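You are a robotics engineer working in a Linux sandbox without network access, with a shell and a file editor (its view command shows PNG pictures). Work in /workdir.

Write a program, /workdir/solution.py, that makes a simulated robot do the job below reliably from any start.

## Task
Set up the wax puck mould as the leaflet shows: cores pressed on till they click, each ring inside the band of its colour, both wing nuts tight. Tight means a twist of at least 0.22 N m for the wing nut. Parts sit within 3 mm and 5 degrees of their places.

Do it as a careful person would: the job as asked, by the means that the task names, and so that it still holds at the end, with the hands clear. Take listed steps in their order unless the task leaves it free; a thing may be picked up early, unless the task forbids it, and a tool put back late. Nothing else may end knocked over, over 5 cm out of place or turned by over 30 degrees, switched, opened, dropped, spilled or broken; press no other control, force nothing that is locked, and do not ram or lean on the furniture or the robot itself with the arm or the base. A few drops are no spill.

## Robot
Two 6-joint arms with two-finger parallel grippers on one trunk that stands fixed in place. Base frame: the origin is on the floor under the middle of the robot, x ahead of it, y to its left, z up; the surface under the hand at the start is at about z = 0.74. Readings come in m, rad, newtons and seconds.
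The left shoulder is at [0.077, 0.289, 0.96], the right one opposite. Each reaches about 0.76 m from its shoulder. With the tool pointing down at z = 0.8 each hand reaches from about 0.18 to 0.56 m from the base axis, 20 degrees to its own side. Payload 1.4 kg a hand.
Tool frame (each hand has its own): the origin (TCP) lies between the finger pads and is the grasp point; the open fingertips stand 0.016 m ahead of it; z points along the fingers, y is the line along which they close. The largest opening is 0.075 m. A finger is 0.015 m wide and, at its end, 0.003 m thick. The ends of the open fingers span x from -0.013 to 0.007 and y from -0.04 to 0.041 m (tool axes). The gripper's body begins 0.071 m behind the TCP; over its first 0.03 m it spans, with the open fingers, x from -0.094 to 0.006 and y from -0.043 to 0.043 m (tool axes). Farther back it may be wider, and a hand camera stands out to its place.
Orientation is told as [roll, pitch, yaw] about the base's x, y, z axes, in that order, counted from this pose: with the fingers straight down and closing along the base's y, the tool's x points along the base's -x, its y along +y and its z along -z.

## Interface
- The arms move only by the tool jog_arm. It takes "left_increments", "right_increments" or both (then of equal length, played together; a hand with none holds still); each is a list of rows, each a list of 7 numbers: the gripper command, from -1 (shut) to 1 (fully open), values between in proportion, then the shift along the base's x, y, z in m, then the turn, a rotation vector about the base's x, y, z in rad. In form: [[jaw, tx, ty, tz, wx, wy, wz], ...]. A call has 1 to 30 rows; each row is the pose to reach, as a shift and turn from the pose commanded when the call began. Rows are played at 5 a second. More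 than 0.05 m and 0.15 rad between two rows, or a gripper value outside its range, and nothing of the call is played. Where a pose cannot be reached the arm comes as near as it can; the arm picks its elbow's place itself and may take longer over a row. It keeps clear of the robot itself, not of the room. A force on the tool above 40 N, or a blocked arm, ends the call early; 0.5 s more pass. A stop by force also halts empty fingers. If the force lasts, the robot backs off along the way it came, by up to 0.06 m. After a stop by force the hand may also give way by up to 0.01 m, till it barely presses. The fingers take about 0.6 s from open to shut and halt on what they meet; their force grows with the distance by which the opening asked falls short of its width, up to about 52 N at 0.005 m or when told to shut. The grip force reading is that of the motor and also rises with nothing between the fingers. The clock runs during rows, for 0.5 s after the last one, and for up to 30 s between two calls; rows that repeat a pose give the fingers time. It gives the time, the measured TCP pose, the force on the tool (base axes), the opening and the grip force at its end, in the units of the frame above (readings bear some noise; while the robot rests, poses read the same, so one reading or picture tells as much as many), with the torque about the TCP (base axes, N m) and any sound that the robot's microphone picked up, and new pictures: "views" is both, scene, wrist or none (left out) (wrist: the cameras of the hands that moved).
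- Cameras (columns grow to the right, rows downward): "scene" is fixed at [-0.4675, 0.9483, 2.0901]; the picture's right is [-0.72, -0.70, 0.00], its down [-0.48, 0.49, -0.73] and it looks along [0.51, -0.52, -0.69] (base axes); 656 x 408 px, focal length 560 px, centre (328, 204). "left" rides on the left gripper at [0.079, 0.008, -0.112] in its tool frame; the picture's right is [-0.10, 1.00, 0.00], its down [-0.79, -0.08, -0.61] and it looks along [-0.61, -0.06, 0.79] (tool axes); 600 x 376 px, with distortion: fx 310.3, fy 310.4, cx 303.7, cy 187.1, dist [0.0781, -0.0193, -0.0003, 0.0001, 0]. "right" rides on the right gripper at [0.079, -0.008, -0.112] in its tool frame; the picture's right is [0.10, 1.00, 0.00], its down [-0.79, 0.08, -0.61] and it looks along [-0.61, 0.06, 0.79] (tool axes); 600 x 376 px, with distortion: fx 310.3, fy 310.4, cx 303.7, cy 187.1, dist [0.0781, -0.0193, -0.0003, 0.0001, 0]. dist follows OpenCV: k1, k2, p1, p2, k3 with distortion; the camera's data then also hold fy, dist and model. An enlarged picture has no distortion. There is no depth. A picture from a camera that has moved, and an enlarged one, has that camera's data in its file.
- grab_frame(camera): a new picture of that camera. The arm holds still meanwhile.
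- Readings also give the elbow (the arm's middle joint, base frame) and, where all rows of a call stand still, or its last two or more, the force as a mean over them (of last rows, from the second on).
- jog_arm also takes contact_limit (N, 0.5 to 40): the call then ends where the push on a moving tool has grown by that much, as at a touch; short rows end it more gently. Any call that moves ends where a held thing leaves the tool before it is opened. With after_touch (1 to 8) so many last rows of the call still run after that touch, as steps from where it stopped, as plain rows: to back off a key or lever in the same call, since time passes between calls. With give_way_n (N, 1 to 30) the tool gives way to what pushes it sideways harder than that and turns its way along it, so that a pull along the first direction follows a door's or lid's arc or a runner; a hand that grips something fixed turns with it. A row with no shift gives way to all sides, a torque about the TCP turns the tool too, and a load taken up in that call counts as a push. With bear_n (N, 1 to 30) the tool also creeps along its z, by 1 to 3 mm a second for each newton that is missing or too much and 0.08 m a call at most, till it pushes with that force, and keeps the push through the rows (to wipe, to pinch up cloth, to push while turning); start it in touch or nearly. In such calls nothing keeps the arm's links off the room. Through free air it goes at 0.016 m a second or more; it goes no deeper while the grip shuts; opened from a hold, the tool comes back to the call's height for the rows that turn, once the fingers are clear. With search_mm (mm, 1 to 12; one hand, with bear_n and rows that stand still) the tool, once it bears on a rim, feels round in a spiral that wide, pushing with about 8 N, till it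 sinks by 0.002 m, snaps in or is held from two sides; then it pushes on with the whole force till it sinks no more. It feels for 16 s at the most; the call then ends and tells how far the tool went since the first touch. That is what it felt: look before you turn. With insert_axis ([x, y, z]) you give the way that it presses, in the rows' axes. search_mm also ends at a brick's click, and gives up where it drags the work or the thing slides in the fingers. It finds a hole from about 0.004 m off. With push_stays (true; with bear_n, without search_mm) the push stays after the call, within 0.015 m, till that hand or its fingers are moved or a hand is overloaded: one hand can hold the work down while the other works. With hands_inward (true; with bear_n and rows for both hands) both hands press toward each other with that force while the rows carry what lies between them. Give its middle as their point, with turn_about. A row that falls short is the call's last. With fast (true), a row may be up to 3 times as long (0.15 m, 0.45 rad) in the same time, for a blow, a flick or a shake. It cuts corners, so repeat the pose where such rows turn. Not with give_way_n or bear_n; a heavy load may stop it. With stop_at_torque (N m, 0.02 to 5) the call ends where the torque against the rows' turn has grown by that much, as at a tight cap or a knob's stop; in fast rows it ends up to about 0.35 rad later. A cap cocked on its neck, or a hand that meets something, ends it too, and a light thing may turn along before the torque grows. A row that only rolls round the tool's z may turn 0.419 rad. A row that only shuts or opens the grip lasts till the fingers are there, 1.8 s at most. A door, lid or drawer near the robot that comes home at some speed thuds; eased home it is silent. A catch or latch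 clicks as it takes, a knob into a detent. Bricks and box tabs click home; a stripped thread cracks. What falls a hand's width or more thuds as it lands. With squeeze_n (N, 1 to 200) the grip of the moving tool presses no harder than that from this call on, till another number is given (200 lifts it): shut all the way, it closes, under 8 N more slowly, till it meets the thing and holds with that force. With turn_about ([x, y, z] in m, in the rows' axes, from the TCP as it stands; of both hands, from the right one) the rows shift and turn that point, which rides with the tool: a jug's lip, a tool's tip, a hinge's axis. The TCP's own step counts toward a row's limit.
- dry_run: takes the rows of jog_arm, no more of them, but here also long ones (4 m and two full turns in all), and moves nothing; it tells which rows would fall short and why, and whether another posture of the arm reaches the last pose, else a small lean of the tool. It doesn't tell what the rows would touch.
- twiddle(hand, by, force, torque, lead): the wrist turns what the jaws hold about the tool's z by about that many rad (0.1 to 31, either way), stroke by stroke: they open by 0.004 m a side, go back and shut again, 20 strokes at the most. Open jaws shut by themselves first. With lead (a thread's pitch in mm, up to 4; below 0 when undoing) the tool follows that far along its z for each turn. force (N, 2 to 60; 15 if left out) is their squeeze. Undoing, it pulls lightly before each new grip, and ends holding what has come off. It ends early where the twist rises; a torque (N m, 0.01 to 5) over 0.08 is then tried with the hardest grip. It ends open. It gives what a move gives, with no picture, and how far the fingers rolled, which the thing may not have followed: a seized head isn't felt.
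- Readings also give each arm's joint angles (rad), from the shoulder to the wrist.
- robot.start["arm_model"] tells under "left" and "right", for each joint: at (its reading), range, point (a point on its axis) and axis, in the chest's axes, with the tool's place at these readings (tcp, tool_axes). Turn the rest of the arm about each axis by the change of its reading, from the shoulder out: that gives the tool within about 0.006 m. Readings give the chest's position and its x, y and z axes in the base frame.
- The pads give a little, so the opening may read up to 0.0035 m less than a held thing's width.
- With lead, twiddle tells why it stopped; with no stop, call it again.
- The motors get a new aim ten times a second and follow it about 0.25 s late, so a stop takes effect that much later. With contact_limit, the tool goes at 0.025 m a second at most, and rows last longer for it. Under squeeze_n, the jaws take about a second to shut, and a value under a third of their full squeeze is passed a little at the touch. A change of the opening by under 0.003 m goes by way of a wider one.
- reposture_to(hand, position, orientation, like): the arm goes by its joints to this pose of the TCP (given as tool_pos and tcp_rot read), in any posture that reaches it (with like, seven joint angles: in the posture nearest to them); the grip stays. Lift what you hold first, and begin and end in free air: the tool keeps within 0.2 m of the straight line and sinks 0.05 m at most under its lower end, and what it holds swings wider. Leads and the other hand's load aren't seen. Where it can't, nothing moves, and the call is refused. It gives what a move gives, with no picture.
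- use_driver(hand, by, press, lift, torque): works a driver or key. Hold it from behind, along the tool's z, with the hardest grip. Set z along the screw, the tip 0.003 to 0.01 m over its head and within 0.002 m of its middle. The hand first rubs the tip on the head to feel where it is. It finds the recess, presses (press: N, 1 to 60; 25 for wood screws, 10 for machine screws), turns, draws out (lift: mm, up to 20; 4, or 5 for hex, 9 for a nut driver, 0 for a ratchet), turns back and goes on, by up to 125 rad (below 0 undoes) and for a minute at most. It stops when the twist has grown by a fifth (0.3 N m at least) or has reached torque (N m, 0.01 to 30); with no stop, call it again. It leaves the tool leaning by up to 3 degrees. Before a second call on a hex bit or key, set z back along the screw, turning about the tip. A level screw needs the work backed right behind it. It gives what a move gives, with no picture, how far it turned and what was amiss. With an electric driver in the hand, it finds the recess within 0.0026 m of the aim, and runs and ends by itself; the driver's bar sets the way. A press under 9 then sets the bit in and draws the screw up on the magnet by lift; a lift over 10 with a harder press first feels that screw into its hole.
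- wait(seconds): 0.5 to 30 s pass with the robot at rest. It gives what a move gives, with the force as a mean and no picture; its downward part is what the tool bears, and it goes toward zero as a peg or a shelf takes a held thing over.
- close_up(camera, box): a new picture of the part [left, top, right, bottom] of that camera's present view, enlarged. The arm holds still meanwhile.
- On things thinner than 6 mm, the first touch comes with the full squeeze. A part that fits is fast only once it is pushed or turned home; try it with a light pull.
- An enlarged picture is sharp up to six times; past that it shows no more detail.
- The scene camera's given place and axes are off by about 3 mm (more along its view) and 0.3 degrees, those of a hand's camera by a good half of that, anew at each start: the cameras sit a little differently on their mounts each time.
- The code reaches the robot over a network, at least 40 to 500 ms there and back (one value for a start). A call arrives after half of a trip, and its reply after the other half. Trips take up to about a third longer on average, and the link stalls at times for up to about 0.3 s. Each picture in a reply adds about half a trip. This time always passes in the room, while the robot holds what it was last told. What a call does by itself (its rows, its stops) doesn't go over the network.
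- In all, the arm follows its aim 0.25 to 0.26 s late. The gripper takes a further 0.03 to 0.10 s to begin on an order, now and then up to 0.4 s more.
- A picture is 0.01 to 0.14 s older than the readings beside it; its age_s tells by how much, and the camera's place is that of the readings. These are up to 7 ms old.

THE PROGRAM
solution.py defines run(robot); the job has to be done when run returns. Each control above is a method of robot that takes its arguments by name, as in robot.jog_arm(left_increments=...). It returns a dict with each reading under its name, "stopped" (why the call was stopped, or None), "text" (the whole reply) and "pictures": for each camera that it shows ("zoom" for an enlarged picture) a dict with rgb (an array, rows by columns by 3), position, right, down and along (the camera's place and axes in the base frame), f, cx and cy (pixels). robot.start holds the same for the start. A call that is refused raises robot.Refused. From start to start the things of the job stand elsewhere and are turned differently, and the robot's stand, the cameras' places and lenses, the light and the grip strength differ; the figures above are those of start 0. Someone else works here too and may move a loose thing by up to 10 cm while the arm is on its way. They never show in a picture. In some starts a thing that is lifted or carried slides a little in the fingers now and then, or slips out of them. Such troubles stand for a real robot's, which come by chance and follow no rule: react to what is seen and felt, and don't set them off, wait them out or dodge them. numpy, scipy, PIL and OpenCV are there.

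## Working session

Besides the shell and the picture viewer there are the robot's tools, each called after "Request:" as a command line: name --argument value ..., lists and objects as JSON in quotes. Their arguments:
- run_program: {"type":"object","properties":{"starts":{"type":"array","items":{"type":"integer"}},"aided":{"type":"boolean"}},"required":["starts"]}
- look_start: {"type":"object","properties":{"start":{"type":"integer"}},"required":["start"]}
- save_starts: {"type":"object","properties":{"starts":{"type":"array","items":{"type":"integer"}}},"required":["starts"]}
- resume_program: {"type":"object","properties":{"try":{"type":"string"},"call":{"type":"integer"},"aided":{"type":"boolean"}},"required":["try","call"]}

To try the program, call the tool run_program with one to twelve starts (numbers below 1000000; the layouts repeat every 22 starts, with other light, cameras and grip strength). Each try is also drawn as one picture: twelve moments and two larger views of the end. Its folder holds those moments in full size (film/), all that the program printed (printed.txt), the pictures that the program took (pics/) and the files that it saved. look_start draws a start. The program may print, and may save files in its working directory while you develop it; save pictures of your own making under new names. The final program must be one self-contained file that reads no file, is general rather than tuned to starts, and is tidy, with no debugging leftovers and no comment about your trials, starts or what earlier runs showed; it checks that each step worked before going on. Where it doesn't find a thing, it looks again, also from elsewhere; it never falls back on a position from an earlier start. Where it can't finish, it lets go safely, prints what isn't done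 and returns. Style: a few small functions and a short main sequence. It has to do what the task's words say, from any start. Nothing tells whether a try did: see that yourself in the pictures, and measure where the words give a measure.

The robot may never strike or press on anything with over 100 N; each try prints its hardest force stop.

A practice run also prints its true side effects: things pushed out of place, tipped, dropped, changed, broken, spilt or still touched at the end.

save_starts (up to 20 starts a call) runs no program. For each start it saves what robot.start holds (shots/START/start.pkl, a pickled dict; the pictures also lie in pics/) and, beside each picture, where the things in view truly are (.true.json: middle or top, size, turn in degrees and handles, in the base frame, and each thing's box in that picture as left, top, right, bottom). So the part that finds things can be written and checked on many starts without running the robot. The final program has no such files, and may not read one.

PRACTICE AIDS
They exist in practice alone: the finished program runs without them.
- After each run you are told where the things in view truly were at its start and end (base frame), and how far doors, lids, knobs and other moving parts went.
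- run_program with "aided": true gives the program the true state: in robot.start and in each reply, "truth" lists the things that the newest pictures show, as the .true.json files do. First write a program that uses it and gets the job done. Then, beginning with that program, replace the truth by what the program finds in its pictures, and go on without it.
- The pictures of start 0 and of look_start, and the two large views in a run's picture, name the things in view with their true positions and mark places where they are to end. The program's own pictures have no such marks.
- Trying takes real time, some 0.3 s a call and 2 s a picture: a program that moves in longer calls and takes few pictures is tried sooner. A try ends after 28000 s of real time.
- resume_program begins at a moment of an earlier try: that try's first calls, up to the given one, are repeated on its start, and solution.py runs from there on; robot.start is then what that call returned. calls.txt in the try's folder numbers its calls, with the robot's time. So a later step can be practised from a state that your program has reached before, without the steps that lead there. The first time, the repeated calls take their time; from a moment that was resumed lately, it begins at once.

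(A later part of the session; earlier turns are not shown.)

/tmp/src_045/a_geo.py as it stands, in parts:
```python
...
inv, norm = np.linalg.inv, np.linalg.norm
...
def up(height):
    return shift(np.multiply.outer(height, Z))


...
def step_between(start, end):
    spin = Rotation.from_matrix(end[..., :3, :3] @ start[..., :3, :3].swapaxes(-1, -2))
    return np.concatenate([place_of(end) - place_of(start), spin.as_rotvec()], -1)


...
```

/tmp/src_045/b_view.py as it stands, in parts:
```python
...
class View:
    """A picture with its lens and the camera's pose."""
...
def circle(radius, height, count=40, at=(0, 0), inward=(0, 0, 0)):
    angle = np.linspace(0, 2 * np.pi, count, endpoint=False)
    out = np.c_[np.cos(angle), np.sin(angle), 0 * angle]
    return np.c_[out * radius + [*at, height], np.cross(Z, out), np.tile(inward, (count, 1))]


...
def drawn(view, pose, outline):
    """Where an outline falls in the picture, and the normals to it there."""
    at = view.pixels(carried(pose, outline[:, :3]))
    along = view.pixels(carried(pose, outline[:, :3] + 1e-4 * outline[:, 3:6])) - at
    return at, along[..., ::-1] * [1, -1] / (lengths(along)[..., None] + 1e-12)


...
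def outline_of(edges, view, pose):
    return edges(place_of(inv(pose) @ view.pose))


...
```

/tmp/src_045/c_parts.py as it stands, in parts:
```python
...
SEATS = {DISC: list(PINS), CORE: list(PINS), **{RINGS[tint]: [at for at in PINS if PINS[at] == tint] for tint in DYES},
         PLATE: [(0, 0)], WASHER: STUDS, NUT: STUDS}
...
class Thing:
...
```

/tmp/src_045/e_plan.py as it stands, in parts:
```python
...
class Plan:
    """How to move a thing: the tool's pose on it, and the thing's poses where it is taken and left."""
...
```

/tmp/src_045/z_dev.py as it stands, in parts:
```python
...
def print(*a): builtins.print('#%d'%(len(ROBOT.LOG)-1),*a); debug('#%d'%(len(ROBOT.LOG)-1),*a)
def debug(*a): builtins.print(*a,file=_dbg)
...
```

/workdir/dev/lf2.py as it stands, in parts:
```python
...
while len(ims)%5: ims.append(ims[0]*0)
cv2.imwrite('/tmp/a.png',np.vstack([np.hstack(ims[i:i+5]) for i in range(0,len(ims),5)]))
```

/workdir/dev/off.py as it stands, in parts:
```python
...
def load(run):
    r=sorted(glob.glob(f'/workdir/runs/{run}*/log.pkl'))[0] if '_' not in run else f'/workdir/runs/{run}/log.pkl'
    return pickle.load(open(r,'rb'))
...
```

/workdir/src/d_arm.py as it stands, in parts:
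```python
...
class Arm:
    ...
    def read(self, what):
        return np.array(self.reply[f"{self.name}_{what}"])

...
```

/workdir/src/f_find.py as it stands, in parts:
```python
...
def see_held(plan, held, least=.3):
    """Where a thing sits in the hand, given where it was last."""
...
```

```bash
cd /workdir; cat src/d_arm.py src/h_nuts.py src/y_main.py src/z_dev.py; cat /tmp/q16.py
```

```text
# ---------------------------------------------------------------- one arm

WIDE_OPEN = .075
TRAVEL_HEIGHT = TABLE + .14
SWING_REACH = .47                  # an arm draws in this far to swing round, clear of what stands behind the work


class Arm:
    """Moves one arm to true poses, by a model of how its readings are off."""

    def __init__(self, robot, name):
        self.robot, self.name, self.side = robot, name, 1 if name == "left" else -1
        self.reply, self.lash = robot.start, np.zeros(6)
        self.error = np.zeros(len(ERROR_SIZES))
        self.joints = joints_for(self.side, self.reading())[0]
        self.whole = View(robot.start["pictures"][name])
        self.mount = inv(self.reading()) @ self.whole.pose
        self.mounts_read = [self.mount]
        self.opening, self.aim, self.sound = WIDE_OPEN, None, ""
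        self.tried = []            # where it has set out to grip since the last step was done

    def read(self, what):
        return np.array(self.reply[f"{self.name}_{what}"])

    def reading(self):
        spin = Rotation.from_euler("xyz", self.read("tcp_rot")).as_rotvec()
        return shift(self.read("tool_pos")) @ turn(spin) @ DOWN

    @property
    def pose(self):
        return true_tool_pose(self.side, self.joints + self.lash, self.error)

    @property
    def aimed(self):
        return self.joints if self.aim is None else self.aim

    @property
    def clicked(self):
        """Whether the last sound since the fingers shut was a click."""
        return self.sound == "snap"

    def joints_to(self, pose):
        aim = pose
        for _ in range(4):
            joints, slack = joints_for(self.side, aim)
            aim = pose @ inv(true_tool_pose(self.side, joints, self.error)) @ tool_pose(self.side, joints)
        return joints, slack

    def leeway(self, pose):
        """How far (m, or tenths of a rad) a pose lies inside the arm's reach and its joints' ranges."""
        joints, slack = self.joints_to(pose)
        return np.minimum(slack, np.minimum(joints - JOINT_RANGES[0], JOINT_RANGES[1] - joints).min(-1) / 10)

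    def bearing(self, pose):
        return np.arctan2(*(place_of(pose) - shoulder(self.side))[1::-1])

    def station(self, pose):
        """The joint angles to aim at for a pose, drawn in if it is out of reach."""
        inward = min(self.joints_to(pose)[1] - MM, 0) * turn(Z, self.bearing(pose))[:3, 0]
        end = self.joints_to(shift(inward) @ pose)[0]
        lash = np.clip(self.lash + 3 * (self.joints + self.lash - end), -BACKLASH, BACKLASH)
        return np.clip(end - lash, *JOINT_RANGES)

    def strain(self, at, forces):
        """How far each soft joint's aim must lie beyond it for a point on the tool to push with these forces."""
        places = place_of(tool_pose(self.side, self.joints + 1e-5 * np.eye(7, 6)) @ at)
        return forces @ (places[:6] - places[6]).T / 1e-5 / STIFFNESS

    def way(self, stations, pace, swing=.13):
        """Rows from the present aim through these joint angles, at most pace (m) and swing (rad) apart."""
        rows = [self.aimed]
        for end in stations:
            path = tool_pose(self.side, np.linspace(rows[-1], end, 11))
            steps = step_between(path[:-1], path[1:]) * 10
            count = int(max(norm(steps[:, :3], axis=1).max() / pace, norm(steps[:, 3:], axis=1).max() / swing)) + 1
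            rows += list(np.linspace(rows[-1], end, count + 1)[1:])
        rows = np.array([rows[0], *rows, rows[-1], rows[-1]])
        return .28 * rows[:-2] + .44 * rows[1:-1] + .28 * rows[2:]      # eased, so that the soft arm doesn't swing

    def play(self, path, touching=False, **options):
        """Plays rows of joint angles. Out of touch, the next call makes up for what these fell short."""
        jaw = float(np.clip(2 * self.opening / WIDE_OPEN - 1, -1, 1))
        for part in np.split(path, range(30, len(path), 30)):
            rows = step_between(tool_pose(self.side, self.aimed), tool_pose(self.side, part)).tolist()
            self.reply = self.robot.jog_arm(**{f"{self.name}_increments": [[jaw, *row] for row in rows]}, **options)
            before, self.joints = self.joints, joints_for(self.side, self.reading())[0]
            self.lash = np.clip(self.lash + before - self.joints, -BACKLASH, BACKLASH)
            self.sound = self.reply.get("heard") or self.sound
            self.aim = None if self.reply["stopped"] or "out of reach" in self.reply["text"] else part[-1]
            if self.reply["stopped"]:
                raise Failed(self.reply["stopped"])
        if not touching:
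            self.aim = None

    def go(self, *poses, pace=.01):
        self.play(self.way(map(self.station, poses), pace))

    def route(self, pose):
        """Poses that lead up, in, round, out and down to a pose."""
        ends = np.array([up(max(TRAVEL_HEIGHT - end[2, 3], 0)) @ end for end in (self.pose, pose)])
        outward = (place_of(ends) - shoulder(self.side)) * [1, 1, 0]
        reach, swing = norm(outward, axis=1)[:, None], abs(self.bearing(pose) - self.bearing(self.pose))
        inner = shift(-outward / reach * np.clip(reach - SWING_REACH, 0, swing / 3)) @ ends
        arc = true_tool_pose(self.side, np.linspace(*map(self.station, inner), 4), self.error)
        arc[:, 2, 3] = np.linspace(*ends[:, 2, 3], 4)
        return ends[0], *arc, ends[1], pose

    def travel(self, pose):
        """Goes to a pose over the top of things; at full stretch on the way, the arm draws in and sets out anew."""
        for _ in range(3):
            self.go(*self.route(pose), pace=.04)
            if "out of reach" not in self.reply["text"] or norm(place_of(self.pose - pose)) < .03:
                return
            self.play(self.way([self.joints + [0, -.15, .15, 0, 0, 0]], .02))
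        raise Failed(f"the {self.name} hand does not get where it should")

    def settle(self, pose, tolerance):
        for _ in range(4):
            miss = step_between(self.pose, pose)
            if norm(miss[:2]) > tolerance or abs(miss[2]) > 3 * tolerance or norm(miss[3:]) > .02:
                self.go(pose, pace=.007)

    def lower(self, pose):
        """Sinks to a pose from just over it, bit by bit as the joints' friction gives."""
        for _ in range(5):
            if (self.pose - pose)[2, 3] > MM:
                self.go(pose, pace=.005)

    def push(self, poses, downward, at=np.eye(4), pace=.005, sideways=(0,)):
        """Goes to a pose, or through several, and bears on it with each of these forces in turn."""
        forces = np.outer(downward, -Z) + np.outer(sideways, turn(Z, self.joints[0])[:3, 1])
        stations = [self.station(pose) for pose in poses.reshape(-1, 4, 4)]
        self.play(self.way(stations + self.strain(at, forces), pace), True)

    def grip(self, opening, squeeze=200):
        self.opening, self.sound = opening, self.sound if opening else ""
        self.play(np.array([self.aimed] * 2), True, squeeze_n=squeeze)

    def holds(self, width):
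        return self.opening == 0 and -.004 < self.read("finger_gap") - width < .002

    def park(self):
        rest = shift([.21, .48 * self.side, 1]) @ hand_frame(.8 * self.side, .1)
        if norm(step_between(self.pose, rest)[:3]) > .03:
            self.travel(rest)

    def look(self, box=None):
        """A picture from the hand's camera, or an enlarged part of it; its data also sharpen the joints' reading."""
        if box is None:
            view = View(self.robot.grab_frame(camera=self.name)["pictures"][self.name])
        else:
            view = View(self.robot.close_up(camera=self.name, box=box)["pictures"]["zoom"])
        self.mounts_read.append(inv(self.reading()) @ view.pose)
        self.joints = joints_for(self.side, view.pose @ inv(median_pose(self.mounts_read)))[0]
        view.pose = self.pose @ self.mount
        return view

    def look_at(self, point, radius):
        whole = self.whole
        whole.pose = self.pose @ self.mount
        half = max(radius / whole.pixel_size(point) / whole.size[1], 1 / 12) * whole.size
        if half[0] > .45 * whole.size[0]:
            return self.look()
        middle = np.clip(whole.pixels(point), half, whole.size - half)
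        return self.look([int(round(v)) for v in (*(middle - half), *(middle + half))])


# ---------------------------------------------------------------- tightening the nuts
# To run a nut down, the half-open fingers stand on either side of its hub and push the wings round, like a slotted key.

ROLL = 1.87                        # rad that the wrist rolls to either side
HOVER = .03                        # how far the key is drawn off the nut between strokes
TWIST = .45                        # N m at the wrist, whose own friction takes a part of it
LAST_TURN = .25                    # rad, at most, in one hard grip


def see_nut(arm, nut):
    return levelled(see(arm, NUT, nut, doubt(2, 1.5, .003, 1)))


def key_pose(arm, nut, floor, roll):
    """The tool's pose round a nut's hub at this roll of the wrist, leaning no more than the reach asks for."""
    frames = hand_frame(arm.bearing(nut), np.arange(0, .7, .01)) @ turn(Z, -roll)
    tools = shift(place_of(nut) + .006 * Z) @ frames @ shift(np.outer(np.clip(.01 * frames[:, 2, 0], -.003, .003), X))
    lowest = carried(tools, grid([-.0075, .0075], [-.0105, .0105], [.016]))[..., 2].min(1)
    tools = tools @ up((max(floor + .001, nut[2, 3] - .002) - lowest) / frames[:, 2, 2])
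    return tools[np.argmax(np.minimum(arm.leeway(tools[:, None] @ up([0, -HOVER])).min(1), .005))]


def rolling(arm, nut, floor, end, depth):
    """Rows that roll the key round a nut, so much deeper than where it fits, from the present roll to this one."""
    start = np.arctan2(*(turn(Z, arm.bearing(nut))[:3, 1] @ arm.pose[:3, :2] * [-1, 1]))
    keys = np.array([key_pose(arm, nut, floor, roll) @ up(depth) for roll in np.linspace(start, end, 8)[1:]])
    return arm.way(arm.joints_to(keys)[0], .03, .14)


def wind(arm, nut, floor):
    """Rolls the wrist to its end; tells whether it got there."""
    with suppress(Failed):
        arm.grip(.018)
    for _ in range(5):
        with suppress(Failed):
            arm.play(rolling(arm, nut, floor, -ROLL, .002), True, stop_at_torque=.4)
        debug('  turned', round(-arm.joints[5], 2), arm.read("torque")[2])
        if "left the tool" not in (arm.reply["stopped"] or ""):
            break
    return not arm.reply["stopped"] and arm.read("torque")[2] < .15


def stroke(arm, nut, floor):
    """Turns a nut by up to half a turn; returns about how it then stands, and whether it ran freely."""
    def wings(nut):
        return wrapped(yaw_of(nut) - arm.bearing(nut) - .55, np.pi) + .55

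    roll, arm.opening = wings(nut), .033
    arm.play(rolling(arm, nut, floor, min(roll, ROLL), -HOVER))
    nut = see_nut(arm, nut)
    key = key_pose(arm, nut, floor, min(roll + wrapped(wings(nut) - roll, np.pi), ROLL))
    arm.go(key @ up(-.018), key, pace=.008)
    if norm(place_of(arm.pose - key)) > .005:
        arm.go(key)
    debug('  key', round(roll, 2), round(wings(nut), 2), 'tilt', round(np.pi - tilt_of(key), 2), (step_between(key, arm.pose)[:3] * 1000).round(1), 'height', round((nut[2, 3] - floor) * 1000, 1))
    free = norm(place_of(arm.pose - key)) < .009 and wind(arm, nut, floor)
    arm.aim, arm.opening = None, .033
    arm.go(arm.pose @ up(-HOVER))
    return shift(place_of(nut)) @ turn(Z, arm.bearing(nut) + arm.joints[5] + .4), free


def seize(bench, arm, nut):
    """Grips a nut hard by its wings' tips, or by its hub with the wings just clear; returns its pose and the grasp."""
    sides, by_tips, slopes, leans = grid([0, np.pi], [0, 1], spread(.21, .1), LEANS).T
    pivots = up(.005 + .011 * by_tips)
    grasps = (turn(Z, sides + np.where(by_tips, np.pi / 2, .33 * leans - .58)) @ pivots @ turn(X, slopes) @ inv(pivots)
              @ up(np.where(by_tips, .0055, .0015 + .007 * abs(slopes))) @ NUT.grasp(0, leans, 0))
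    cost = efforts(arm, NUT, nut @ turn(Z, [0, -LAST_TURN]), grasps, .028, bench.cylinders(None)).max(1)
    best = (cost + leans - .3 * by_tips).argmin()
    if np.isinf(cost[best]):
        raise Failed("a wing nut is out of reach")
    grasp, arm.opening = grasps[best], .05 if by_tips[best] else .028
    arm.travel(up(.035) @ nut @ grasp)
    nut = see_nut(arm, nut)
    arm.go(up(.02) @ nut @ grasp)
    arm.settle(up(.003) @ nut @ grasp, MM)
    arm.lower(nut @ grasp)
    debug('  seize', by_tips[best], 'lean', '%.2f/%.1f' % (leans[best], slopes[best]), 'cost', round(cost[best], 1), (step_between(nut @ grasp, arm.pose)[:3] * 1000).round(1))
    arm.grip(0)
    return nut, grasp


def clinch(bench, arm, nut):
    """Twists a nut bit by bit in a hard grip; returns about how it then stands, and whether it bore the full twist."""
    def twist_to(angle):
        arm.play(arm.way([arm.joints_to(nut @ turn(Z, -angle) @ grasp)[0] + offset], .03), True)
        debug('  twisted', round(angle, 2), round(-yaw_of(inv(nut) @ arm.pose @ inv(grasp)), 2), arm.read("torque")[2], arm.read("finger_gap"), arm.read("wrist_force"))
        return arm.read("torque")[2] * (arm.read("finger_gap") > .012)

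    nut, grasp = seize(bench, arm, nut)
    angle, twist, offset = 0, arm.read("torque")[2], arm.aimed - arm.joints_to(nut @ grasp)[0]
    while twist < TWIST and angle < LAST_TURN:
        angle += (TWIST + .15 - max(twist, 0)) / STIFFNESS[5]
        twist = twist_to(angle)
    twist_to(angle - twist / STIFFNESS[5])
    arm.grip(max(arm.read("finger_gap") + .012, .028))
    arm.aim = None
    arm.go(up(.035) @ arm.pose, pace=.015)
    return nut @ turn(Z, -angle), twist >= TWIST


def tighten(bench, at):
    """Turns a nut till it is down on its washer and withstands the full twist."""
    floor = bench.seat(WASHER, at) @ up(WASHER.height)
    arm, other = sorted(bench.arms, key=lambda arm: -arm.side * floor[1, 3])
    debug('TIGHTEN', at, arm.name, '#%d' % (len(arm.robot.LOG) - 1))
    other.park()
    arm.opening = .028
    arm.travel(key_pose(arm, floor, floor[2, 3], 0) @ up(-.045))
    see_mould(bench, arm)
    floor = bench.seat(WASHER, at) @ up(WASHER.height)
    bench.fitted.remove((NUT, at))
    nut, free = levelled(see(arm, NUT, floor @ up(.004), doubt(2, 3, .003, 1))), False
    bench.fitted.append((NUT, at))
    for _ in range(26):
        if (nut - floor)[2, 3] < (.0005 if free else .004):
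            nut, tight = clinch(bench, arm, see_nut(arm, nut))
            if tight:
                return bench.slack.remove(at)
        nut, free = stroke(arm, nut, floor[2, 3])
    raise Failed("a wing nut does not get tight")


# ---------------------------------------------------------------- the job

PATIENCE = 7                       # setbacks in a row, with no step done between them


def left_to_do(bench):
    parts = [f"{len(bench.free_seats(kind))} x {kind.name} not fitted" for kind in SEATS if bench.free_seats(kind)]
    return parts + [f"{len(set(bench.slack))} x wing nut not tight"] * bool(bench.slack)


def run(robot):
    bench, setbacks = Bench(robot), []
    while setbacks.count(left_to_do(bench)) < PATIENCE:
        try:
            free_hands(bench)
            if bench.base is None:
                get_bearings(bench, len(setbacks))
            take_stock(bench, len(setbacks))
            make_room(bench)
            assemble(bench)
            while bench.slack:
                tighten(bench, bench.slack[0])
            free_hands(bench)
            return print("The mould is set up.")
        except (Failed, robot.Refused, ValueError) as trouble:
            print("Setback:", trouble)
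            setbacks.append(left_to_do(bench))
    print("Not done:", ", ".join(left_to_do(bench)))
    with suppress(Failed, robot.Refused):
        free_hands(bench)

# ---- development only
import pickle, time, builtins, traceback, resource
cv2.setNumThreads(1)
np.set_printoptions(precision=3,suppress=True,linewidth=200,legacy='1.25')
T0=time.time(); LIMIT=105
class Logged:
    def __init__(s,robot):
        s._r=robot; s.start=robot.start; s.Refused=robot.Refused; s.LOG=[]; s._log('start',{},robot.start); s.truth=robot.start.get('truth')
    def _log(s,name,kw,rep):
        d={k:v for k,v in rep.items() if k!='pictures'}
        if rep.get('pictures'): d['pics']={c:{**p,'rgb':cv2.imencode('.jpg',p['rgb'],[cv2.IMWRITE_JPEG_QUALITY,97,cv2.IMWRITE_JPEG_SAMPLING_FACTOR,cv2.IMWRITE_JPEG_SAMPLING_FACTOR_444])[1]} for c,p in rep['pictures'].items()}
        if rep.get('truth'): s.truth=rep['truth']
        s.LOG.append((name,kw,d))
    def note(s,**kw): s.LOG[-1][2].setdefault('note',{}).update(kw)
    def save(s): pickle.dump(s.LOG,open('log.pkl','wb'))
    def __getattr__(s,name):
        def f(**kw):
            if time.time()-T0>LIMIT*60 or len(s.LOG)>1600: raise RuntimeError('dev guard')
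            rep=getattr(s._r,name)(**kw); s._log(name,kw,rep)
            if rep.get('stopped'): debug('  #%d stopped:'%(len(s.LOG)-1),rep['stopped'])
            if rep.get('heard'): debug('  #%d heard'%(len(s.LOG)-1),rep['heard'])
            return rep
        return f
_look=Arm.look
def _look2(self,*a,**k):
    v=_look(self,*a,**k); self.robot.note(pose=v.pose.copy(),tool=self.pose,arm=self.name,joints=self.joints,error=self.error.copy(),args=a); return v
Arm.look=_look2
_dbg=open('debug.txt','w',buffering=1)
def print(*a): builtins.print('#%d'%(len(ROBOT.LOG)-1),*a); debug('#%d'%(len(ROBOT.LOG)-1),*a)
def debug(*a): builtins.print(*a,file=_dbg)
def debug_fit(arm,name,view,guess,fit,share,edges):
    arm.robot.note(kind=name,fit=fit,guess=guess,share=share,outline=outline_of(edges,view,fit))
    debug('  #%d see %s %.2f'%(len(arm.robot.LOG)-1,name,share),(step_between(guess,fit)*1000).round(1))
def state_of(b):
    return dict(arms=[{k:v for k,v in vars(a).items() if k not in('robot','reply','whole')} for a in b.arms],base=b.base,board=b.board,loose=[(t.kind.name,t.pose) for t in b.loose],fitted=[(k.name,at) for k,at in b.fitted])
def _keep(f):
    def g(bench,*a): ROBOT.note(state=pickle.dumps(state_of(bench))); return f(bench,*a)
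    return g
move,tighten,take_stock=_keep(move),_keep(tighten),_keep(take_stock)
_run=run
def run(robot):
    global ROBOT
    ROBOT=Logged(robot); t=time.process_time()
    try: (globals().get('go') or _run)(ROBOT)
    finally: ROBOT.save(); debug('cpu',round(time.process_time()-t),resource.getrusage(0).ru_maxrss//1000)
def restore(robot,run,call):
    L=pickle.load(open(f'/workdir/runs/{run}/log.pkl','rb')); st=pickle.loads(L[call][2]['note']['state'])
    robot.start={**L[0][2],'pictures':{c:{**p,'rgb':cv2.imdecode(p['rgb'],1)} for c,p in L[0][2]['pics'].items()}}
    b=Bench(robot); rep=robot.wait(seconds=.5); K={k.name:k for k in SEATS}
    for a,s in zip(b.arms,st['arms']): vars(a).update(s); a.reply=rep; a.joints=joints_for(a.side,a.reading())[0]
    b.base,b.board,b.loose,b.fitted=st['base'],st['board'],[Thing(K[n],p) for n,p in st['loose']],[(K[n],at) for n,at in st['fitted']]
    return b
import pickle,glob,sys
exec(''.join(open(f).read() for f in sorted(glob.glob('/workdir/src/[a-f]_*.py'))))
np.set_printoptions(suppress=True,linewidth=200,precision=3)
K={k.name:k for k in SEATS}
def debug_fit(arm,name,view,guess,fit,share,edges): print('  ',name,'%.2f'%share,(step_between(guess,fit)*1000).round(1),place_of(fit))
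class A:
    def look_at(s,*a): return s.v
for a in sys.argv[1:]:
    d,ks=a.split(':'); L=pickle.load(open(f'../runs/{d}/log.pkl','rb'))
    for i in map(int,ks.split(',')):
        r=L[i][2]; n=r['note']; p=list(r['pics'].values())[0]
        arm=A(); arm.v=View({**p,'rgb':cv2.imdecode(p['rgb'],1)}); arm.v.pose=n['pose']; print(d,i,end='')
        try: see(arm,K[n['kind']],n['guess'],doubt(5,4,.01,.1),loose=True)
        except Failed as e: print(e)
```

```bash
cd /workdir; ls runs | tail -30; cat src/e_plan.py | head -200
```

```text
043_start313
044_start331
044_start335
044_start336
044_start341
044_start344
044_start345
044_start346
044_start347
044_start348
044_start349
045_start352
045_start353
045_start354
045_start355
045_start356
045_start357
045_start358
045_start359
045_start360
045_start361
045_start362
046_start355
047_start355
048_start355
048_start363
048_start364
048_start365
048_start377
048_start380


# ---------------------------------------------------------------- planning a move

LEANS = np.r_[np.linspace(0, .77, 12), np.linspace(.805, .98, 6)]
SPINS = np.linspace(0, 2 * np.pi, 64, endpoint=False)
FIRST_TWIST = 8                    # steps of SPINS by which a nut is turned on before it is let go
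TRUNK = grid([.117], spread(.4, .04), [.855], [.05])
CAMERA = np.array([(x, y, z) for x, z in ((62, -125), (96, -99), (110, -117)) for y in range(-25, 26, 10)]) * MM
HOUSING = np.vstack([CAMERA, grid([-.094], spread(.046, .015), [-.05, -.075, -.1]),
                     grid([-.094], spread(.09, .02), [-.115])])
AWKWARD = 5


class Bench:
    """The arms, and what is known of the things on the table."""

    def __init__(self, robot):
        self.arms = [Arm(robot, "left"), Arm(robot, "right")]
        self.first_views = [View(robot.start["pictures"][arm.name]) for arm in self.arms]
        self.base = self.carrying = None
        self.loose, self.fitted, self.board = [], [], []
        self.slack = [*STUDS, STUDS[0]]             # the first nut is tried again once the second is tight

    def seat(self, kind, at):
        return self.base @ shift([*at, kind.seat])

    def free_seats(self, kind):
        return [at for at in SEATS[kind] if (kind, at) not in self.fitted]

    def open_steps(self):
        return [kind for kind in SEATS if self.free_seats(kind)]

    def cylinders(self, but, later=()):
        """Upright cylinders (x, y, top, radius) round all other things, with these later steps taken as done."""
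        fitted = self.fitted + [(kind, at) for kind in later for at in SEATS[kind]]
        things = [Thing(BASE, self.base), *self.loose, *(Thing(kind, self.seat(kind, at)) for kind, at in fitted)]
        return np.vstack([thing.bulk() for thing in things if thing is not but] + self.board)


@dataclass
class Plan:
    """How to move a thing: the tool's pose on it, and the thing's poses where it is taken and left."""
    cost: float
    arm: Arm = None
    thing: Thing = None
    grasp: np.ndarray = None
    width: float = None
    opening: float = None
    askew: float = 0               # how far the closing jaws will turn it
    start: np.ndarray = None
    end: np.ndarray = None
    at: tuple = None               # its seat on the base; None if it is only put down

    @property
    def lean(self):
        return np.pi - tilt_of(self.grasp)


def finger_points(opening):
    """Points on the fingers (tool frame)."""
    sections = [(16, -7.5, 2.5), (2, -18, 4), (-12, -31, 6), (-26, -42, 11),
                (-38, -51, 16), (-50, -94, 21), (-71, -94, 21)]
    return np.vstack([grid(np.linspace(back, 7.5, 5), side * (opening / 2 / MM + np.array([0, thick])), [z])
                      for z, back, thick in sections for side in (1, -1)]) * MM


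def clearance(points, cylinders):
    """The least distance of each set of points from upright cylinders."""
    xs, ys, zs = np.moveaxis(points, -1, 0).astype(np.float32, order="C")
    return np.min([np.maximum(np.sqrt((xs - x) ** 2 + (ys - y) ** 2) - radius, zs - top).min(-1)
                   for x, y, top, radius in np.float32(cylinders)], 0)


def hindrance(arm, tools, middle, cylinders):
    """What speaks against these tool poses for taking a thing: it would be hidden, or the like has been tried."""
    eyes = place_of(tools @ arm.mount)[:, None]
    hidden = clearance(middle + np.linspace(.1, 1, 16)[:, None] * (eyes - middle), cylinders) < .004
    likeness = [np.exp(-((tools - other) ** 2).sum(1) @ [3, 3, 3, 2000]) for other in arm.tried]
    return (AWKWARD + 1) * hidden + 2 * sum(likeness)


def efforts(arm, kind, poses, grasps, opening, cylinders, taking=False):
    """How awkward each grasp (rows) is on a thing in each of these poses (columns); infinite out of reach."""
    tools, floor = poses @ grasps[:, None], kind.floor(poses[0])
    joints, slack = joints_for(arm.side, tools)
    likely = (slack > -.04) & (abs(joints[..., 5]) < 2.2) & (tools[..., 2, 2] < -.5) & (abs(tools[..., 2, 1]) < .5)
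    cost, tools = np.full(likely.shape, np.inf), tools[likely]
    if likely.any():
        leeway = np.minimum(arm.leeway(tools), arm.leeway(up(.03) @ tools))
        apart = norm(cylinders[:, :2] - poses[0, :2, 3], axis=1)
        beside = [*cylinders[(apart > .005) & (apart < .17) & (cylinders[:, 2] > floor + .006)], *TRUNK]
        fingers, housing = carried(tools, finger_points(opening)), carried(tools, HOUSING)
        room = np.min([clearance(fingers, beside), clearance(housing, [*cylinders, *TRUNK]),
                       housing[..., 2].min(1) - TABLE], 0)
        cost[likely] = (np.where(leeway > .003, 2 * np.exp(-leeway / .012), np.inf)
                        + abs(joints[likely, 4:]) @ [.4, .15]
                        + 8 * np.exp(-np.maximum(room, -.008) / .004) + 5 * abs(tools[:, 2, 1])
                        + 2 * np.maximum(floor - fingers[..., 2].min(1), 0) / MM)
        if taking:
            cost[likely] += hindrance(arm, tools, Thing(kind, poses[0]).middle, beside)
    return cost


def holds(thing, seating):
    """Sets of grasps on a thing: the tool's poses on it, its width, the opening, how askew each is, its drawback."""
    kind, tilt = thing.kind, tilt_of(thing.pose)
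    if tilt > .5 and not seating:
        yaws, width = (np.pi / 2 + spread(.31, .15), .037) if kind is NUT else ([0], kind.width)
        leans = np.outer([1, -1], np.r_[np.linspace(.63, .98, 6), 1.25, 1.57, 1.9, 2.2]).ravel()
        yaw, lean, rise = grid(yaws, leans, [0] if kind is NUT else [-.012, -.006, 0, .008]).T
        yield up(rise) @ kind.side_grasp(yaw, lean), width, width + .01, 0 * lean, 100 * abs(rise)
    square = SPINS[:32] if kind is PLATE else [0], kind.width + .014
    slanted = [-1, -.7, -.35, .35, .7, 1], .05
    for yaws, opening in [square] * int(tilt < 1.2) + [slanted] * int(kind is NUT and tilt < .2):
        ways = grid(yaws, LEANS, [0, .009] if kind.height > .03 else [0], [-.002, 0, .002, .004])
        yaw, lean, rise, short = ways[(ways[:, 3] == 0) | (ways[:, 1] > .75) & (kind is not PLATE)].T
        askew = yaw * (kind is NUT)                 # a nut that is gripped askew turns square in the jaws
        drawback = lean + 2 * lean ** 4 + 100 * rise + np.maximum(500 * short, -100 * short) + 1.5 * np.sqrt(abs(askew))
        grasps = up(rise) @ kind.grasp(yaw, lean, short - .004 * abs(askew) * lean)
        yield grasps, kind.width, opening, askew, drawback


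def plans(arm, thing, cylinders, goal, at):
    """Ways for an arm to take a thing to its seat, or to a spot on the table."""
    kind = thing.kind
    starts = rested(thing.pose) @ turn(Z, SPINS[::32 if kind.oblong else 1])
    ends = goal @ turn(Z, SPINS[::32 if kind is PLATE or kind.oblong and tilt_of(goal) > 1 else 1])
    for grasps, width, opening, askew, drawback in holds(thing, at):
        taking = efforts(arm, kind, starts, grasps, opening, cylinders, taking=True)
        if np.isfinite(taking.min()):
            leaving = efforts(arm, kind, ends, turn(Z, -askew) @ grasps, width + .012, cylinders)
            if kind is NUT and at:
                leaving = np.maximum(leaving, np.roll(leaving, FIRST_TWIST, 1))
            bite = kind.bite(grasps) / MM
            total = taking.min(1) + leaving.min(1) + drawback + np.where(bite > 1.8, 5 * np.exp(-bite / 1.5), np.inf)
            k = total.argmin()
            yield Plan(total[k], arm, thing, grasps[k], width, opening, askew[k],
                       starts[taking[k].argmin()], ends[leaving[k].argmin()], at)


def cheapest(options):
    return min(options, key=lambda plan: plan.cost, default=Plan(np.inf))


def best_plan(bench, thing, cylinders, goal, at=None, extra=0):
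    plan = cheapest(plan for arm in bench.arms if extra < np.inf for plan in plans(arm, thing, cylinders, goal, at))
    return replace(plan, cost=plan.cost + extra)


def free_spots(bench, thing):
    """Poses on the open table for a thing, the handiest for both arms first."""
    spots = grid(np.arange(.27, .55, .03), spread(.5, .03), [TABLE])
    poses = (shift(spots)[:, None] @ turn(Z, SPINS[:32:8 if thing.kind is PLATE else 32])).reshape(-1, 4, 4)
    shape = Thing(thing.kind, np.eye(4)).bulk()
    room = clearance(carried(poses, shape[:, :3] * [1, 1, 0]), bench.cylinders(thing)) - shape[0, 3]
    return sorted(poses[room > .035], key=lambda pose: norm(place_of(pose)[:2] - [.33, 0]))


def detours(bench, thing, at):
    """First legs of ways to a seat by way of the table, each with the cost of the whole way."""
    kind, cylinders, spots = thing.kind, bench.cylinders(thing), free_spots(bench, thing)
    for spot in spots[::len(spots) // 20 + 1] if thing.lying else spots[:36:3]:
        onward = 2 + best_plan(bench, Thing(kind, spot), cylinders, bench.seat(kind, at), at).cost
        yield best_plan(bench, thing, cylinders, spot, extra=onward)
        for yaw in SPINS[::16] if thing.lying else []:          # it may first be laid where it is easy to stand up
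            laid = spot @ up(kind.width / 2) @ turn(Z, yaw) @ turn(X, np.pi / 2) @ up(-kind.height / 2)
            standing_up = best_plan(bench, Thing(kind, laid), cylinders, spot, extra=2 + onward).cost
            yield best_plan(bench, thing, cylinders, laid, extra=standing_up)


def next_move(bench, kind):
    """Plans the next move for this kind of part: that of a fallen one, or else the hardest."""
    things, seats = [thing for thing in bench.loose if thing.kind is kind], bench.free_seats(kind)
    if not things:
        raise Failed(f"no loose {kind.name} is in sight")
    direct = [[best_plan(bench, thing, bench.cylinders(thing), bench.seat(kind, at), at) for at in seats]
              for thing in things]
    pairs = zip(*linear_sum_assignment([[min(plan.cost, 999) for plan in row] for row in direct]))
    row, column = max(pairs, key=lambda pair: (things[pair[0]].fallen, direct[pair[0]][pair[1]].cost))
    plan = direct[row][column]
    return plan if plan.cost < AWKWARD else cheapest([plan, *detours(bench, things[row], seats[column])])


def shut_in(bench, thing):
    """Whether a thing would be awkward to take once the steps before its own are done."""
    later = list(SEATS)[:list(SEATS).index(thing.kind)]
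    now, then = (best_plan(bench, thing, bench.cylinders(thing, steps), thing.pose).cost for steps in ((), later))
    return then > now + AWKWARD
```

```bash
cd /workdir; grep -n -B14 -A6 "Setback" runs/048*365*/debug.txt | head -80; grep -n -B10 -A6 "Setback" runs/048*377*/debug.txt | head -80
```

```text
193-  peck 2 [-0.8  0.   0. ] [ 0.4 -0.7  0.3]
194-  peck 3 [-0.4  0.4  0. ] [-1.5 -0.6 -8.3]
195-  pressed [ 2.233 -2.696  0.358 -5.886 -9.199 -4.218]
196-  #334 see mould 0.65 [-0.5 -0.1  2.1 -5.9  5.   0.4]
197-  #335 see teal ring 0.78 [-0.9 -0.6  1.5 -2.4  9.7  2.2]
198-  seated [-0.521  0.405 -0.219] 0.006
199-MOVE teal ring left (-0.041, 0.04) cost 0.8 lean 0.49 [0.629 0.257 0.742] #335
200-  #337 see teal ring 0.96 [ -1.6  -1.6  -0.   20.9  -5.9 -11.3]
201-  #343 see teal ring 0.98 [-0.6  1.1  0.6 20.7 -5.1 -8.7]
202-  grasp miss [ 1.045  0.557  1.263 12.388]
203-  #345 see teal ring 0.97 [-0.5  0.3  0.7  5.  -1.9 -1.2]
204-  #349 see teal ring 0.31 [ -0.5  -0.7  -1.5 -23.7   2.   -0.5]
205-  #350 see mould 0.62 [ 0.3 -1.7 -0.4 -4.7  1.   1.6]
206-  peck 0 [-0.8  0.   0. ] [10.2 -0.  11.4]
207:#352 Setback: the teal ring does not go on
208-  #355 see teal ring 0.21 [ -2.3  -0.4   3.6 -26.5  30.3   1.5]
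209-  #360 see teal ring 0.98 [11.5  1.2  1.3 19.  -6.3 -6.5]
210-teal ring [(0.84, [0.642, 0.258, 0.743])]
211-clamp plate [(0.27, [0.563, -0.315, 0.742])]
212-washer [(0.62, [0.332, 0.033, 0.737]), (0.45, [0.293, -0.259, 0.738])]
213-wing nut [(0.55, [0.413, -0.243, 0.737]), (0.54, [0.303, -0.212, 0.738])]
214-MOVE teal ring left (-0.041, 0.04) cost 1.4 lean 0.56 [0.642 0.258 0.743] #387
215-  #389 see teal ring 0.93 [-1.2 -0.1 -0.6 18.3 -7.  -8.9]
216-  #393 see teal ring 0.98 [-0.7  0.6 -0.6 18.5 -7.2 -3.6]
217-  grasp miss [ 0.01   1.008  0.783 11.854]
218-  #395 see teal ring 0.99 [-0.4 -0.1  1.7  1.1 -1.5  0.1]
219-  #397 stopped: stopped in row 9 (left hand): the held thing left the tool; the commanded pose is now the measured one
220:#397 Setback: stopped in row 9 (left hand): the held thing left the tool; the commanded pose is now the measured one
221-teal ring [(0.82, [0.628, 0.232, 0.741])]
222-clamp plate [(0.45, [0.564, -0.316, 0.741])]
223-washer [(0.64, [0.331, 0.036, 0.737]), (0.41, [0.294, -0.26, 0.738])]
224-wing nut [(0.57, [0.413, -0.244, 0.739]), (0.48, [0.304, -0.214, 0.738])]
225-MOVE teal ring left (-0.041, 0.04) cost 1.2 lean 0.49 [0.628 0.232 0.741] #425
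226-  #428 see teal ring 0.06 [5.8 0.5 4.8 3.  1.3 0. ]
227:#428 Setback: the teal ring is not where it was
228-teal ring [(0.83, [0.633, 0.305, 0.743])]
229-clamp plate [(0.43, [0.564, -0.316, 0.741])]
230-washer [(0.62, [0.331, 0.034, 0.737]), (0.46, [0.294, -0.259, 0.736])]
231-wing nut [(0.59, [0.414, -0.243, 0.738]), (0.49, [0.304, -0.213, 0.737])]
232-MOVE teal ring left (-0.041, 0.04) cost 0.8 lean 0.49 [0.633 0.305 0.743] #455
233-  #457 see teal ring 0.94 [ -1.4   0.    0.   23.4  -7.2 -14.5]
52-  pressed [-0.693  0.203  1.111  6.876 -0.086  5.216]
53-  #96 see mould 0.78 [-0.5 -0.   0.3 -1.8  0.4 -1.6]
54-  #97 see disc 0.91 [-1.   0.1  0.5 -2.1  2.4  0.3]
55-  seated [-0.444  0.177  0.1  ] 0.002
56-MOVE disc left (-0.041, 0.04) cost 0.7 lean 0.28 [0.353 0.302 0.759] #97
57-  #100 see disc 0.98 [ 1.4  1.7  1.9 18.8 -2.3 -5.9]
58-  #104 see disc 0.99 [-0.1 -0.4 -0.4 18.8 -2.7 -4.2]
59-  grasp miss [-0.292 -0.162 -0.742  5.34 ]
60-  #106 see disc 0.99 [ 1.1 -0.1  0.9  2.3 -1.2 -0.4]
61-  #110 see disc 0.21 [  1.4   2.7   2.7 -17.9 -33.9   0.1]
62:#110 Setback: the disc is not where it was
63-  #111 stopped: stopped in row 6 (left hand): the held thing left the tool; the commanded pose is now the measured one
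64:#111 Setback: stopped in row 6 (left hand): the held thing left the tool; the commanded pose is now the measured one
65-disc [(0.77, [0.37, 0.1, 0.748]), (0.4, [0.383, 0.005, 0.742], 0.34)]
66-core [(0.92, [0.573, -0.286, 0.744]), (0.87, [0.449, -0.471, 0.743]), (0.81, [0.491, -0.497, 0.743]), (0.79, [0.462, -0.293, 0.744])]
67-orange ring [(0.87, [0.521, 0.301, 0.744]), (0.45, [0.698, 0.263, 0.745])]
68-teal ring [(0.86, [0.448, 0.393, 0.745]), (0.82, [0.557, 0.165, 0.741])]
69-clamp plate [(0.57, [0.681, -0.404, 0.743])]
70-washer [(0.58, [0.346, -0.366, 0.735]), (0.47, [0.287, -0.225, 0.735])]
--
80-  pressed [-0.372  0.268  0.016  6.259  3.168  0.201]
81-  #159 see mould 0.75 [-0.5  0.   0.3  0.5  0.6  1. ]
82-  #160 see disc 0.91 [-1.1 -0.   0.9  0.3  1.9 -0.6]
83-  seated [-0.619  0.025  0.54 ] 0.001
84-MOVE disc right (-0.041, -0.04) cost 53.0 lean 0.28 [0.37  0.1   0.748] #160
85-  #162 see disc 0.95 [-4.7  2.2 11.   6.7  5.1 -0.5]
86-  #167 see disc 0.96 [ 0.1 -0.1  0.   5.7  4.5 -2.5]
87-  grasp miss [ 0.272 -0.111  0.875  6.367]
88-  #169 see disc 0.99 [ 0.3  0.3  2.3  2.1 -1.  -0. ]
89-  #170 stopped: stopped in row 7 (right hand): the held thing left the tool; the commanded pose is now the measured one
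90:#170 Setback: stopped in row 7 (right hand): the held thing left the tool; the commanded pose is now the measured one
91-disc [(0.73, [0.369, 0.097, 0.748])]
92-core [(0.92, [0.573, -0.285, 0.743]), (0.85, [0.463, -0.292, 0.742]), (0.83, [0.449, -0.471, 0.744]), (0.77, [0.491, -0.497, 0.743])]
93-orange ring [(0.86, [0.52, 0.3, 0.744]), (0.86, [0.699, 0.264, 0.745])]
94-teal ring [(0.86, [0.448, 0.392, 0.745]), (0.81, [0.557, 0.165, 0.742])]
95-clamp plate [(0.57, [0.681, -0.403, 0.743])]
96-washer [(0.56, [0.347, -0.366, 0.734]), (0.47, [0.286, -0.226, 0.737])]
```

```bash
cd /workdir/dev; cat > /tmp/q20.py <<'E'
import re,glob,collections
import numpy as np
S=collections.defaultdict(list)
for f in sorted(glob.glob('../runs/04[0-48]*/debug.txt')):
    L=open(f).read().split('\n')
    for i,l in enumerate(L):
        if 'grasp miss' in l:
            sees=[]
            for m in L[i+1:i+6]:
                if 'grasp miss' in m or 'MOVE' in m or 'peck' in m: break
                g=re.match(r'  #(\d+) see (.*?) ([\d.]+) \[(.*)\]',m)
                if g and g[2] not in('mould','stud'): sees.append(g)
            if len(sees)>=2:
                g=sees[1]; S[g[2]].append((float(g[3]),f.split('/')[2],int(g[1]),np.array(g[4].split(),float)[:3]))
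for k,v in S.items():
    v.sort(key=lambda r:r[0]); print(k,len(v),np.percentile([r[0] for r in v],[5,25,50]))
    for r in v[:7]: print('    ',r)
    print('   big',[(r[0],r[1],r[2],r[3].tolist()) for r in v if np.linalg.norm(r[3])>4])
E
python3 /tmp/q20.py
```

```text
disc 139 [0.87 0.94 0.97]
     (0.21, '048_start377', 110, array([1.4, 2.7, 2.7]))
     (0.48, '044_start341', 95, array([-0.1,  2.2, -0.8]))
     (0.52, '043_start275', 66, array([-0.9,  1.5, -1.7]))
     (0.64, '043_start275', 177, array([-0.7,  0.3,  0.5]))
     (0.84, '048_start363', 68, array([ 0.2, -0.3, -0.1]))
     (0.86, '040_start253', 90, array([0.2, 0.2, 0.3]))
     (0.87, '040_start253', 116, array([-0.2,  1.1,  0.5]))
   big [(0.21, '048_start377', 110, [1.4, 2.7, 2.7]), (0.9, '040_start259', 143, [-0.4, -0.7, -5.7])]
core 147 [0.805 0.9   0.95 ]
     (0.46, '044_start346', 170, array([-0.1, -1.5, -4.1]))
     (0.66, '040_start263', 239, array([-0.2,  0.1,  0.7]))
     (0.74, '043_start284', 220, array([-0. , -1. ,  0.6]))
     (0.75, '043_start283', 256, array([ 0. ,  0.2, -0.3]))
     (0.75, '044_start346', 207, array([-0.5, -0.9,  0. ]))
     (0.77, '048_start355', 218, array([-0. ,  0.3, -0.2]))
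     (0.79, '040_start242', 264, array([-0.5,  0.1,  0.4]))
   big [(0.46, '044_start346', 170, [-0.1, -1.5, -4.1])]
orange ring 72 [0.771 0.92  0.95 ]
     (0.52, '048_start377', 322, array([-1.7,  0.9, -2.1]))
     (0.71, '048_start363', 297, array([-1.2, -0.1,  0.1]))
     (0.72, '043_start275', 348, array([0. , 0.2, 0.4]))
     (0.76, '048_start364', 301, array([ 0.8, -1.7, -0.6]))
     (0.78, '040_start263', 263, array([-0. , -1.9, -7.6]))
     (0.78, '044_start341', 321, array([-0.8,  0.8, -0.3]))
     (0.81, '040_start253', 249, array([-1. , -0.4,  0.5]))
   big [(0.78, '040_start263', 263, [-0.0, -1.9, -7.6]), (0.92, '040_start242', 285, [-0.2, 0.3, -6.9])]
teal ring 81 [0.82 0.9  0.95]
     (0.31, '048_start365', 349, array([-0.5, -0.7, -1.5]))
     (0.78, '044_start335', 65, array([-0.3,  0.4,  0.2]))
     (0.81, '040_start253', 297, array([-0.1, -0. , -1.4]))
     (0.82, '043_start313', 390, array([ 0.2,  0.7, -0.7]))
     (0.82, '044_start346', 400, array([0.1, 0.1, 0.1]))
     (0.83, '043_start313', 495, array([ 0.3, -0. ,  0.3]))
     (0.84, '043_start292', 318, array([-0.2, -0.5,  0.4]))
   big []
clamp plate 35 [0.597 0.645 0.69 ]
     (0.57, '040_start259', 429, array([ 1.5, -0.2,  0.5]))
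     (0.59, '044_start347', 381, array([0.3, 2.1, 0.7]))
     (0.6, '040_start251', 431, array([0.8, 0.1, 0.2]))
     (0.6, '044_start331', 399, array([-0.1, -0.6, -0.2]))
     (0.61, '044_start349', 375, array([ 0. , -0.5, -0.3]))
     (0.62, '043_start292', 376, array([-0.7,  2.3, -0.3]))
     (0.63, '044_start348', 357, array([-0.3, -0. , -0.5]))
   big []
washer 71 [0.745 0.8   0.84 ]
     (0.69, '043_start277', 429, array([-0.7,  0.3,  0.9]))
     (0.7, '048_start365', 521, array([-1. , -0.7, -0.1]))
     (0.74, '040_start253', 436, array([-0.6, -0.1, -2.1]))
     (0.74, '040_start259', 449, array([ 0.1, -0.5, -0.4]))
     (0.75, '044_start341', 444, array([0.1, 0.3, 0.4]))
     (0.75, '048_start363', 466, array([-0.4, -0.1, -0.6]))
     (0.75, '048_start380', 453, array([ 4.2,  2.4, -1.9]))
   big [(0.75, '048_start380', 453, [4.2, 2.4, -1.9]), (0.81, '040_start257', 397, [3.9, 2.1, -3.2]), (0.9, '044_start345', 450, [3.3, 1.4, -2.0])]
wing nut 76 [0.635  0.6875 0.72  ]
     (0.57, '048_start363', 493, array([0. , 1.2, 1. ]))
     (0.59, '040_start243', 490, array([-0.8,  0.9, -0.2]))
     (0.59, '043_start287', 445, array([-1.1, -2.3,  0.5]))
     (0.62, '044_start346', 553, array([ 0.3,  0.7, -0.3]))
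     (0.64, '043_start284', 428, array([ 2.5,  4.3, -0.8]))
     (0.64, '044_start331', 675, array([-0. , -1.4, -3.1]))
     (0.64, '048_start380', 525, array([ 2.4,  0.8, -1.3]))
   big [(0.64, '043_start284', 428, [2.5, 4.3, -0.8]), (0.71, '043_start275', 559, [3.7, 1.9, 0.2]), (0.78, '043_start283', 556, [3.7, 1.7, -2.2]), (0.8, '043_start277', 477, [1.7, 4.3, -3.1]), (0.82, '044_start349', 496, [3.3, 2.6, -2.6])]
```

```bash
cd /workdir/dev; cat > /tmp/q21.py <<'E'
import pickle,glob,sys
exec(''.join(open(f).read() for f in sorted(glob.glob('/workdir/src/[a-f]_*.py'))))
np.set_printoptions(suppress=True,linewidth=200,precision=3)
K={k.name:k for k in SEATS}
ims=[]
def debug_fit(arm,name,view,guess,fit,share,edges):
    print('  ',name,'%.2f'%share,(step_between(arm.g0,fit)*1000).round(1))
    im=view.rgb.astype(np.uint8).copy()
    for p in drawn(view,fit,outline_of(edges,view,fit))[0]: cv2.circle(im,tuple(p.round().astype(int).tolist()),2,(255,0,255),-1)
    cv2.putText(im,'%.2f'%share,(5,30),0,1,(255,255,0),2)
    ims[-1].append(cv2.resize(im,(400,250)))
class A:
    def look_at(s,*a): return s.v
for a in sys.argv[1:]:
    d,ks=a.split(':'); L=pickle.load(open(f'../runs/{d}/log.pkl','rb'))
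    for i in map(int,ks.split(',')):
        r=L[i][2]; n=r['note']; p=list(r['pics'].values())[0]
        arm=A(); arm.v=View({**p,'rgb':cv2.imdecode(p['rgb'],1)}); arm.v.pose=n['pose']; arm.pose=n['tool']; arm.g0=n['guess']; print(d,i)
        kind=K[n['kind']]; plan=Plan(0,arm,Thing(kind,n['guess']),None,kind.width); ims.append([])
        for slid in 0,.005,.01,.015:
            try: see_held(plan,inv(arm.pose)@up(-slid)@n['guess'])
            except Failed as e: pass
cv2.imwrite('/tmp/a.png',np.vstack([np.hstack(r) for r in ims])[...,::-1])
E
python3 /tmp/q21.py 048_start377:110,322 044_start341:95 043_start275:66 044_start346:170 048_start365:349
```

```text
048_start377 110
   disc 0.16 [  1.1   2.3   1.9  -4.1 -13.    0.3]
   disc 0.26 [  0.9  -0.5  -0.9 -21.1  55.6  -1.2]
   disc 0.22 [ 0.2 -0.1 -7.9  6.  24.6  1.4]
   disc 0.21 [ 0.2 -0.1 -8.  -2.   9.2  0.2]
048_start377 322
   orange ring 0.45 [-1.2  0.6 -2.2 -6.6 19.5 -1.8]
   orange ring 0.50 [-0.1 -0.1 -2.4 -7.6 13.7 -0.2]
   orange ring 0.78 [-0.6  0.1 -4.  16.4 76.1 -0.6]
   orange ring 0.24 [-0.2 -0.2 -9.9 -2.5 34.9 -0.6]
044_start341 95
   disc 0.47 [ 0.9  1.  -1.   3.3 -1.4  0.1]
   disc 0.43 [ 2.1 -0.8 -1.6 -9.4 16.6 -0.5]
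   disc 0.37 [  0.7   0.8  -3.2 -17.8  -5.1   0. ]
   disc 0.34 [  0.9  -0.8 -13.1  19.5  33.4   1.7]
043_start275 66
   disc 0.53 [-1.1  1.7 -1.7  8.4 -2.7 -0. ]
   disc 0.52 [-1.   0.6 -1.7  5.3 -2.3 -0.1]
   disc 0.43 [ 0.4 -0.4 -3.8 11.2 18.5 -0.4]
   disc 0.32 [ -4.2  -1.6 -15.9   3.7   5.2   0.1]
044_start346 170
   core 0.47 [ -0.2  -1.3  -1.6 -16.9  16.4   0.5]
   core 0.52 [-0.1 -2.  -6.9  7.8 16.  -3.8]
   core 0.53 [ -0.   -2.4 -14.8  70.2  18.1   1.1]
   core 0.55 [  0.1  -2.8 -14.6  55.6  13.2   1. ]
048_start365 349
   teal ring 0.32 [ -0.5  -0.7  -1.4 -22.    3.8  -1.6]
   teal ring 0.32 [ -0.4  -0.6  -1.3 -12.6  -4.6  -0.4]
   teal ring 0.87 [ -0.2  -1.9 -19.2 -33.7  10.7  -7.8]
   teal ring 0.72 [ -0.2  -1.9 -20.2 -19.2  26.    4.5]
```

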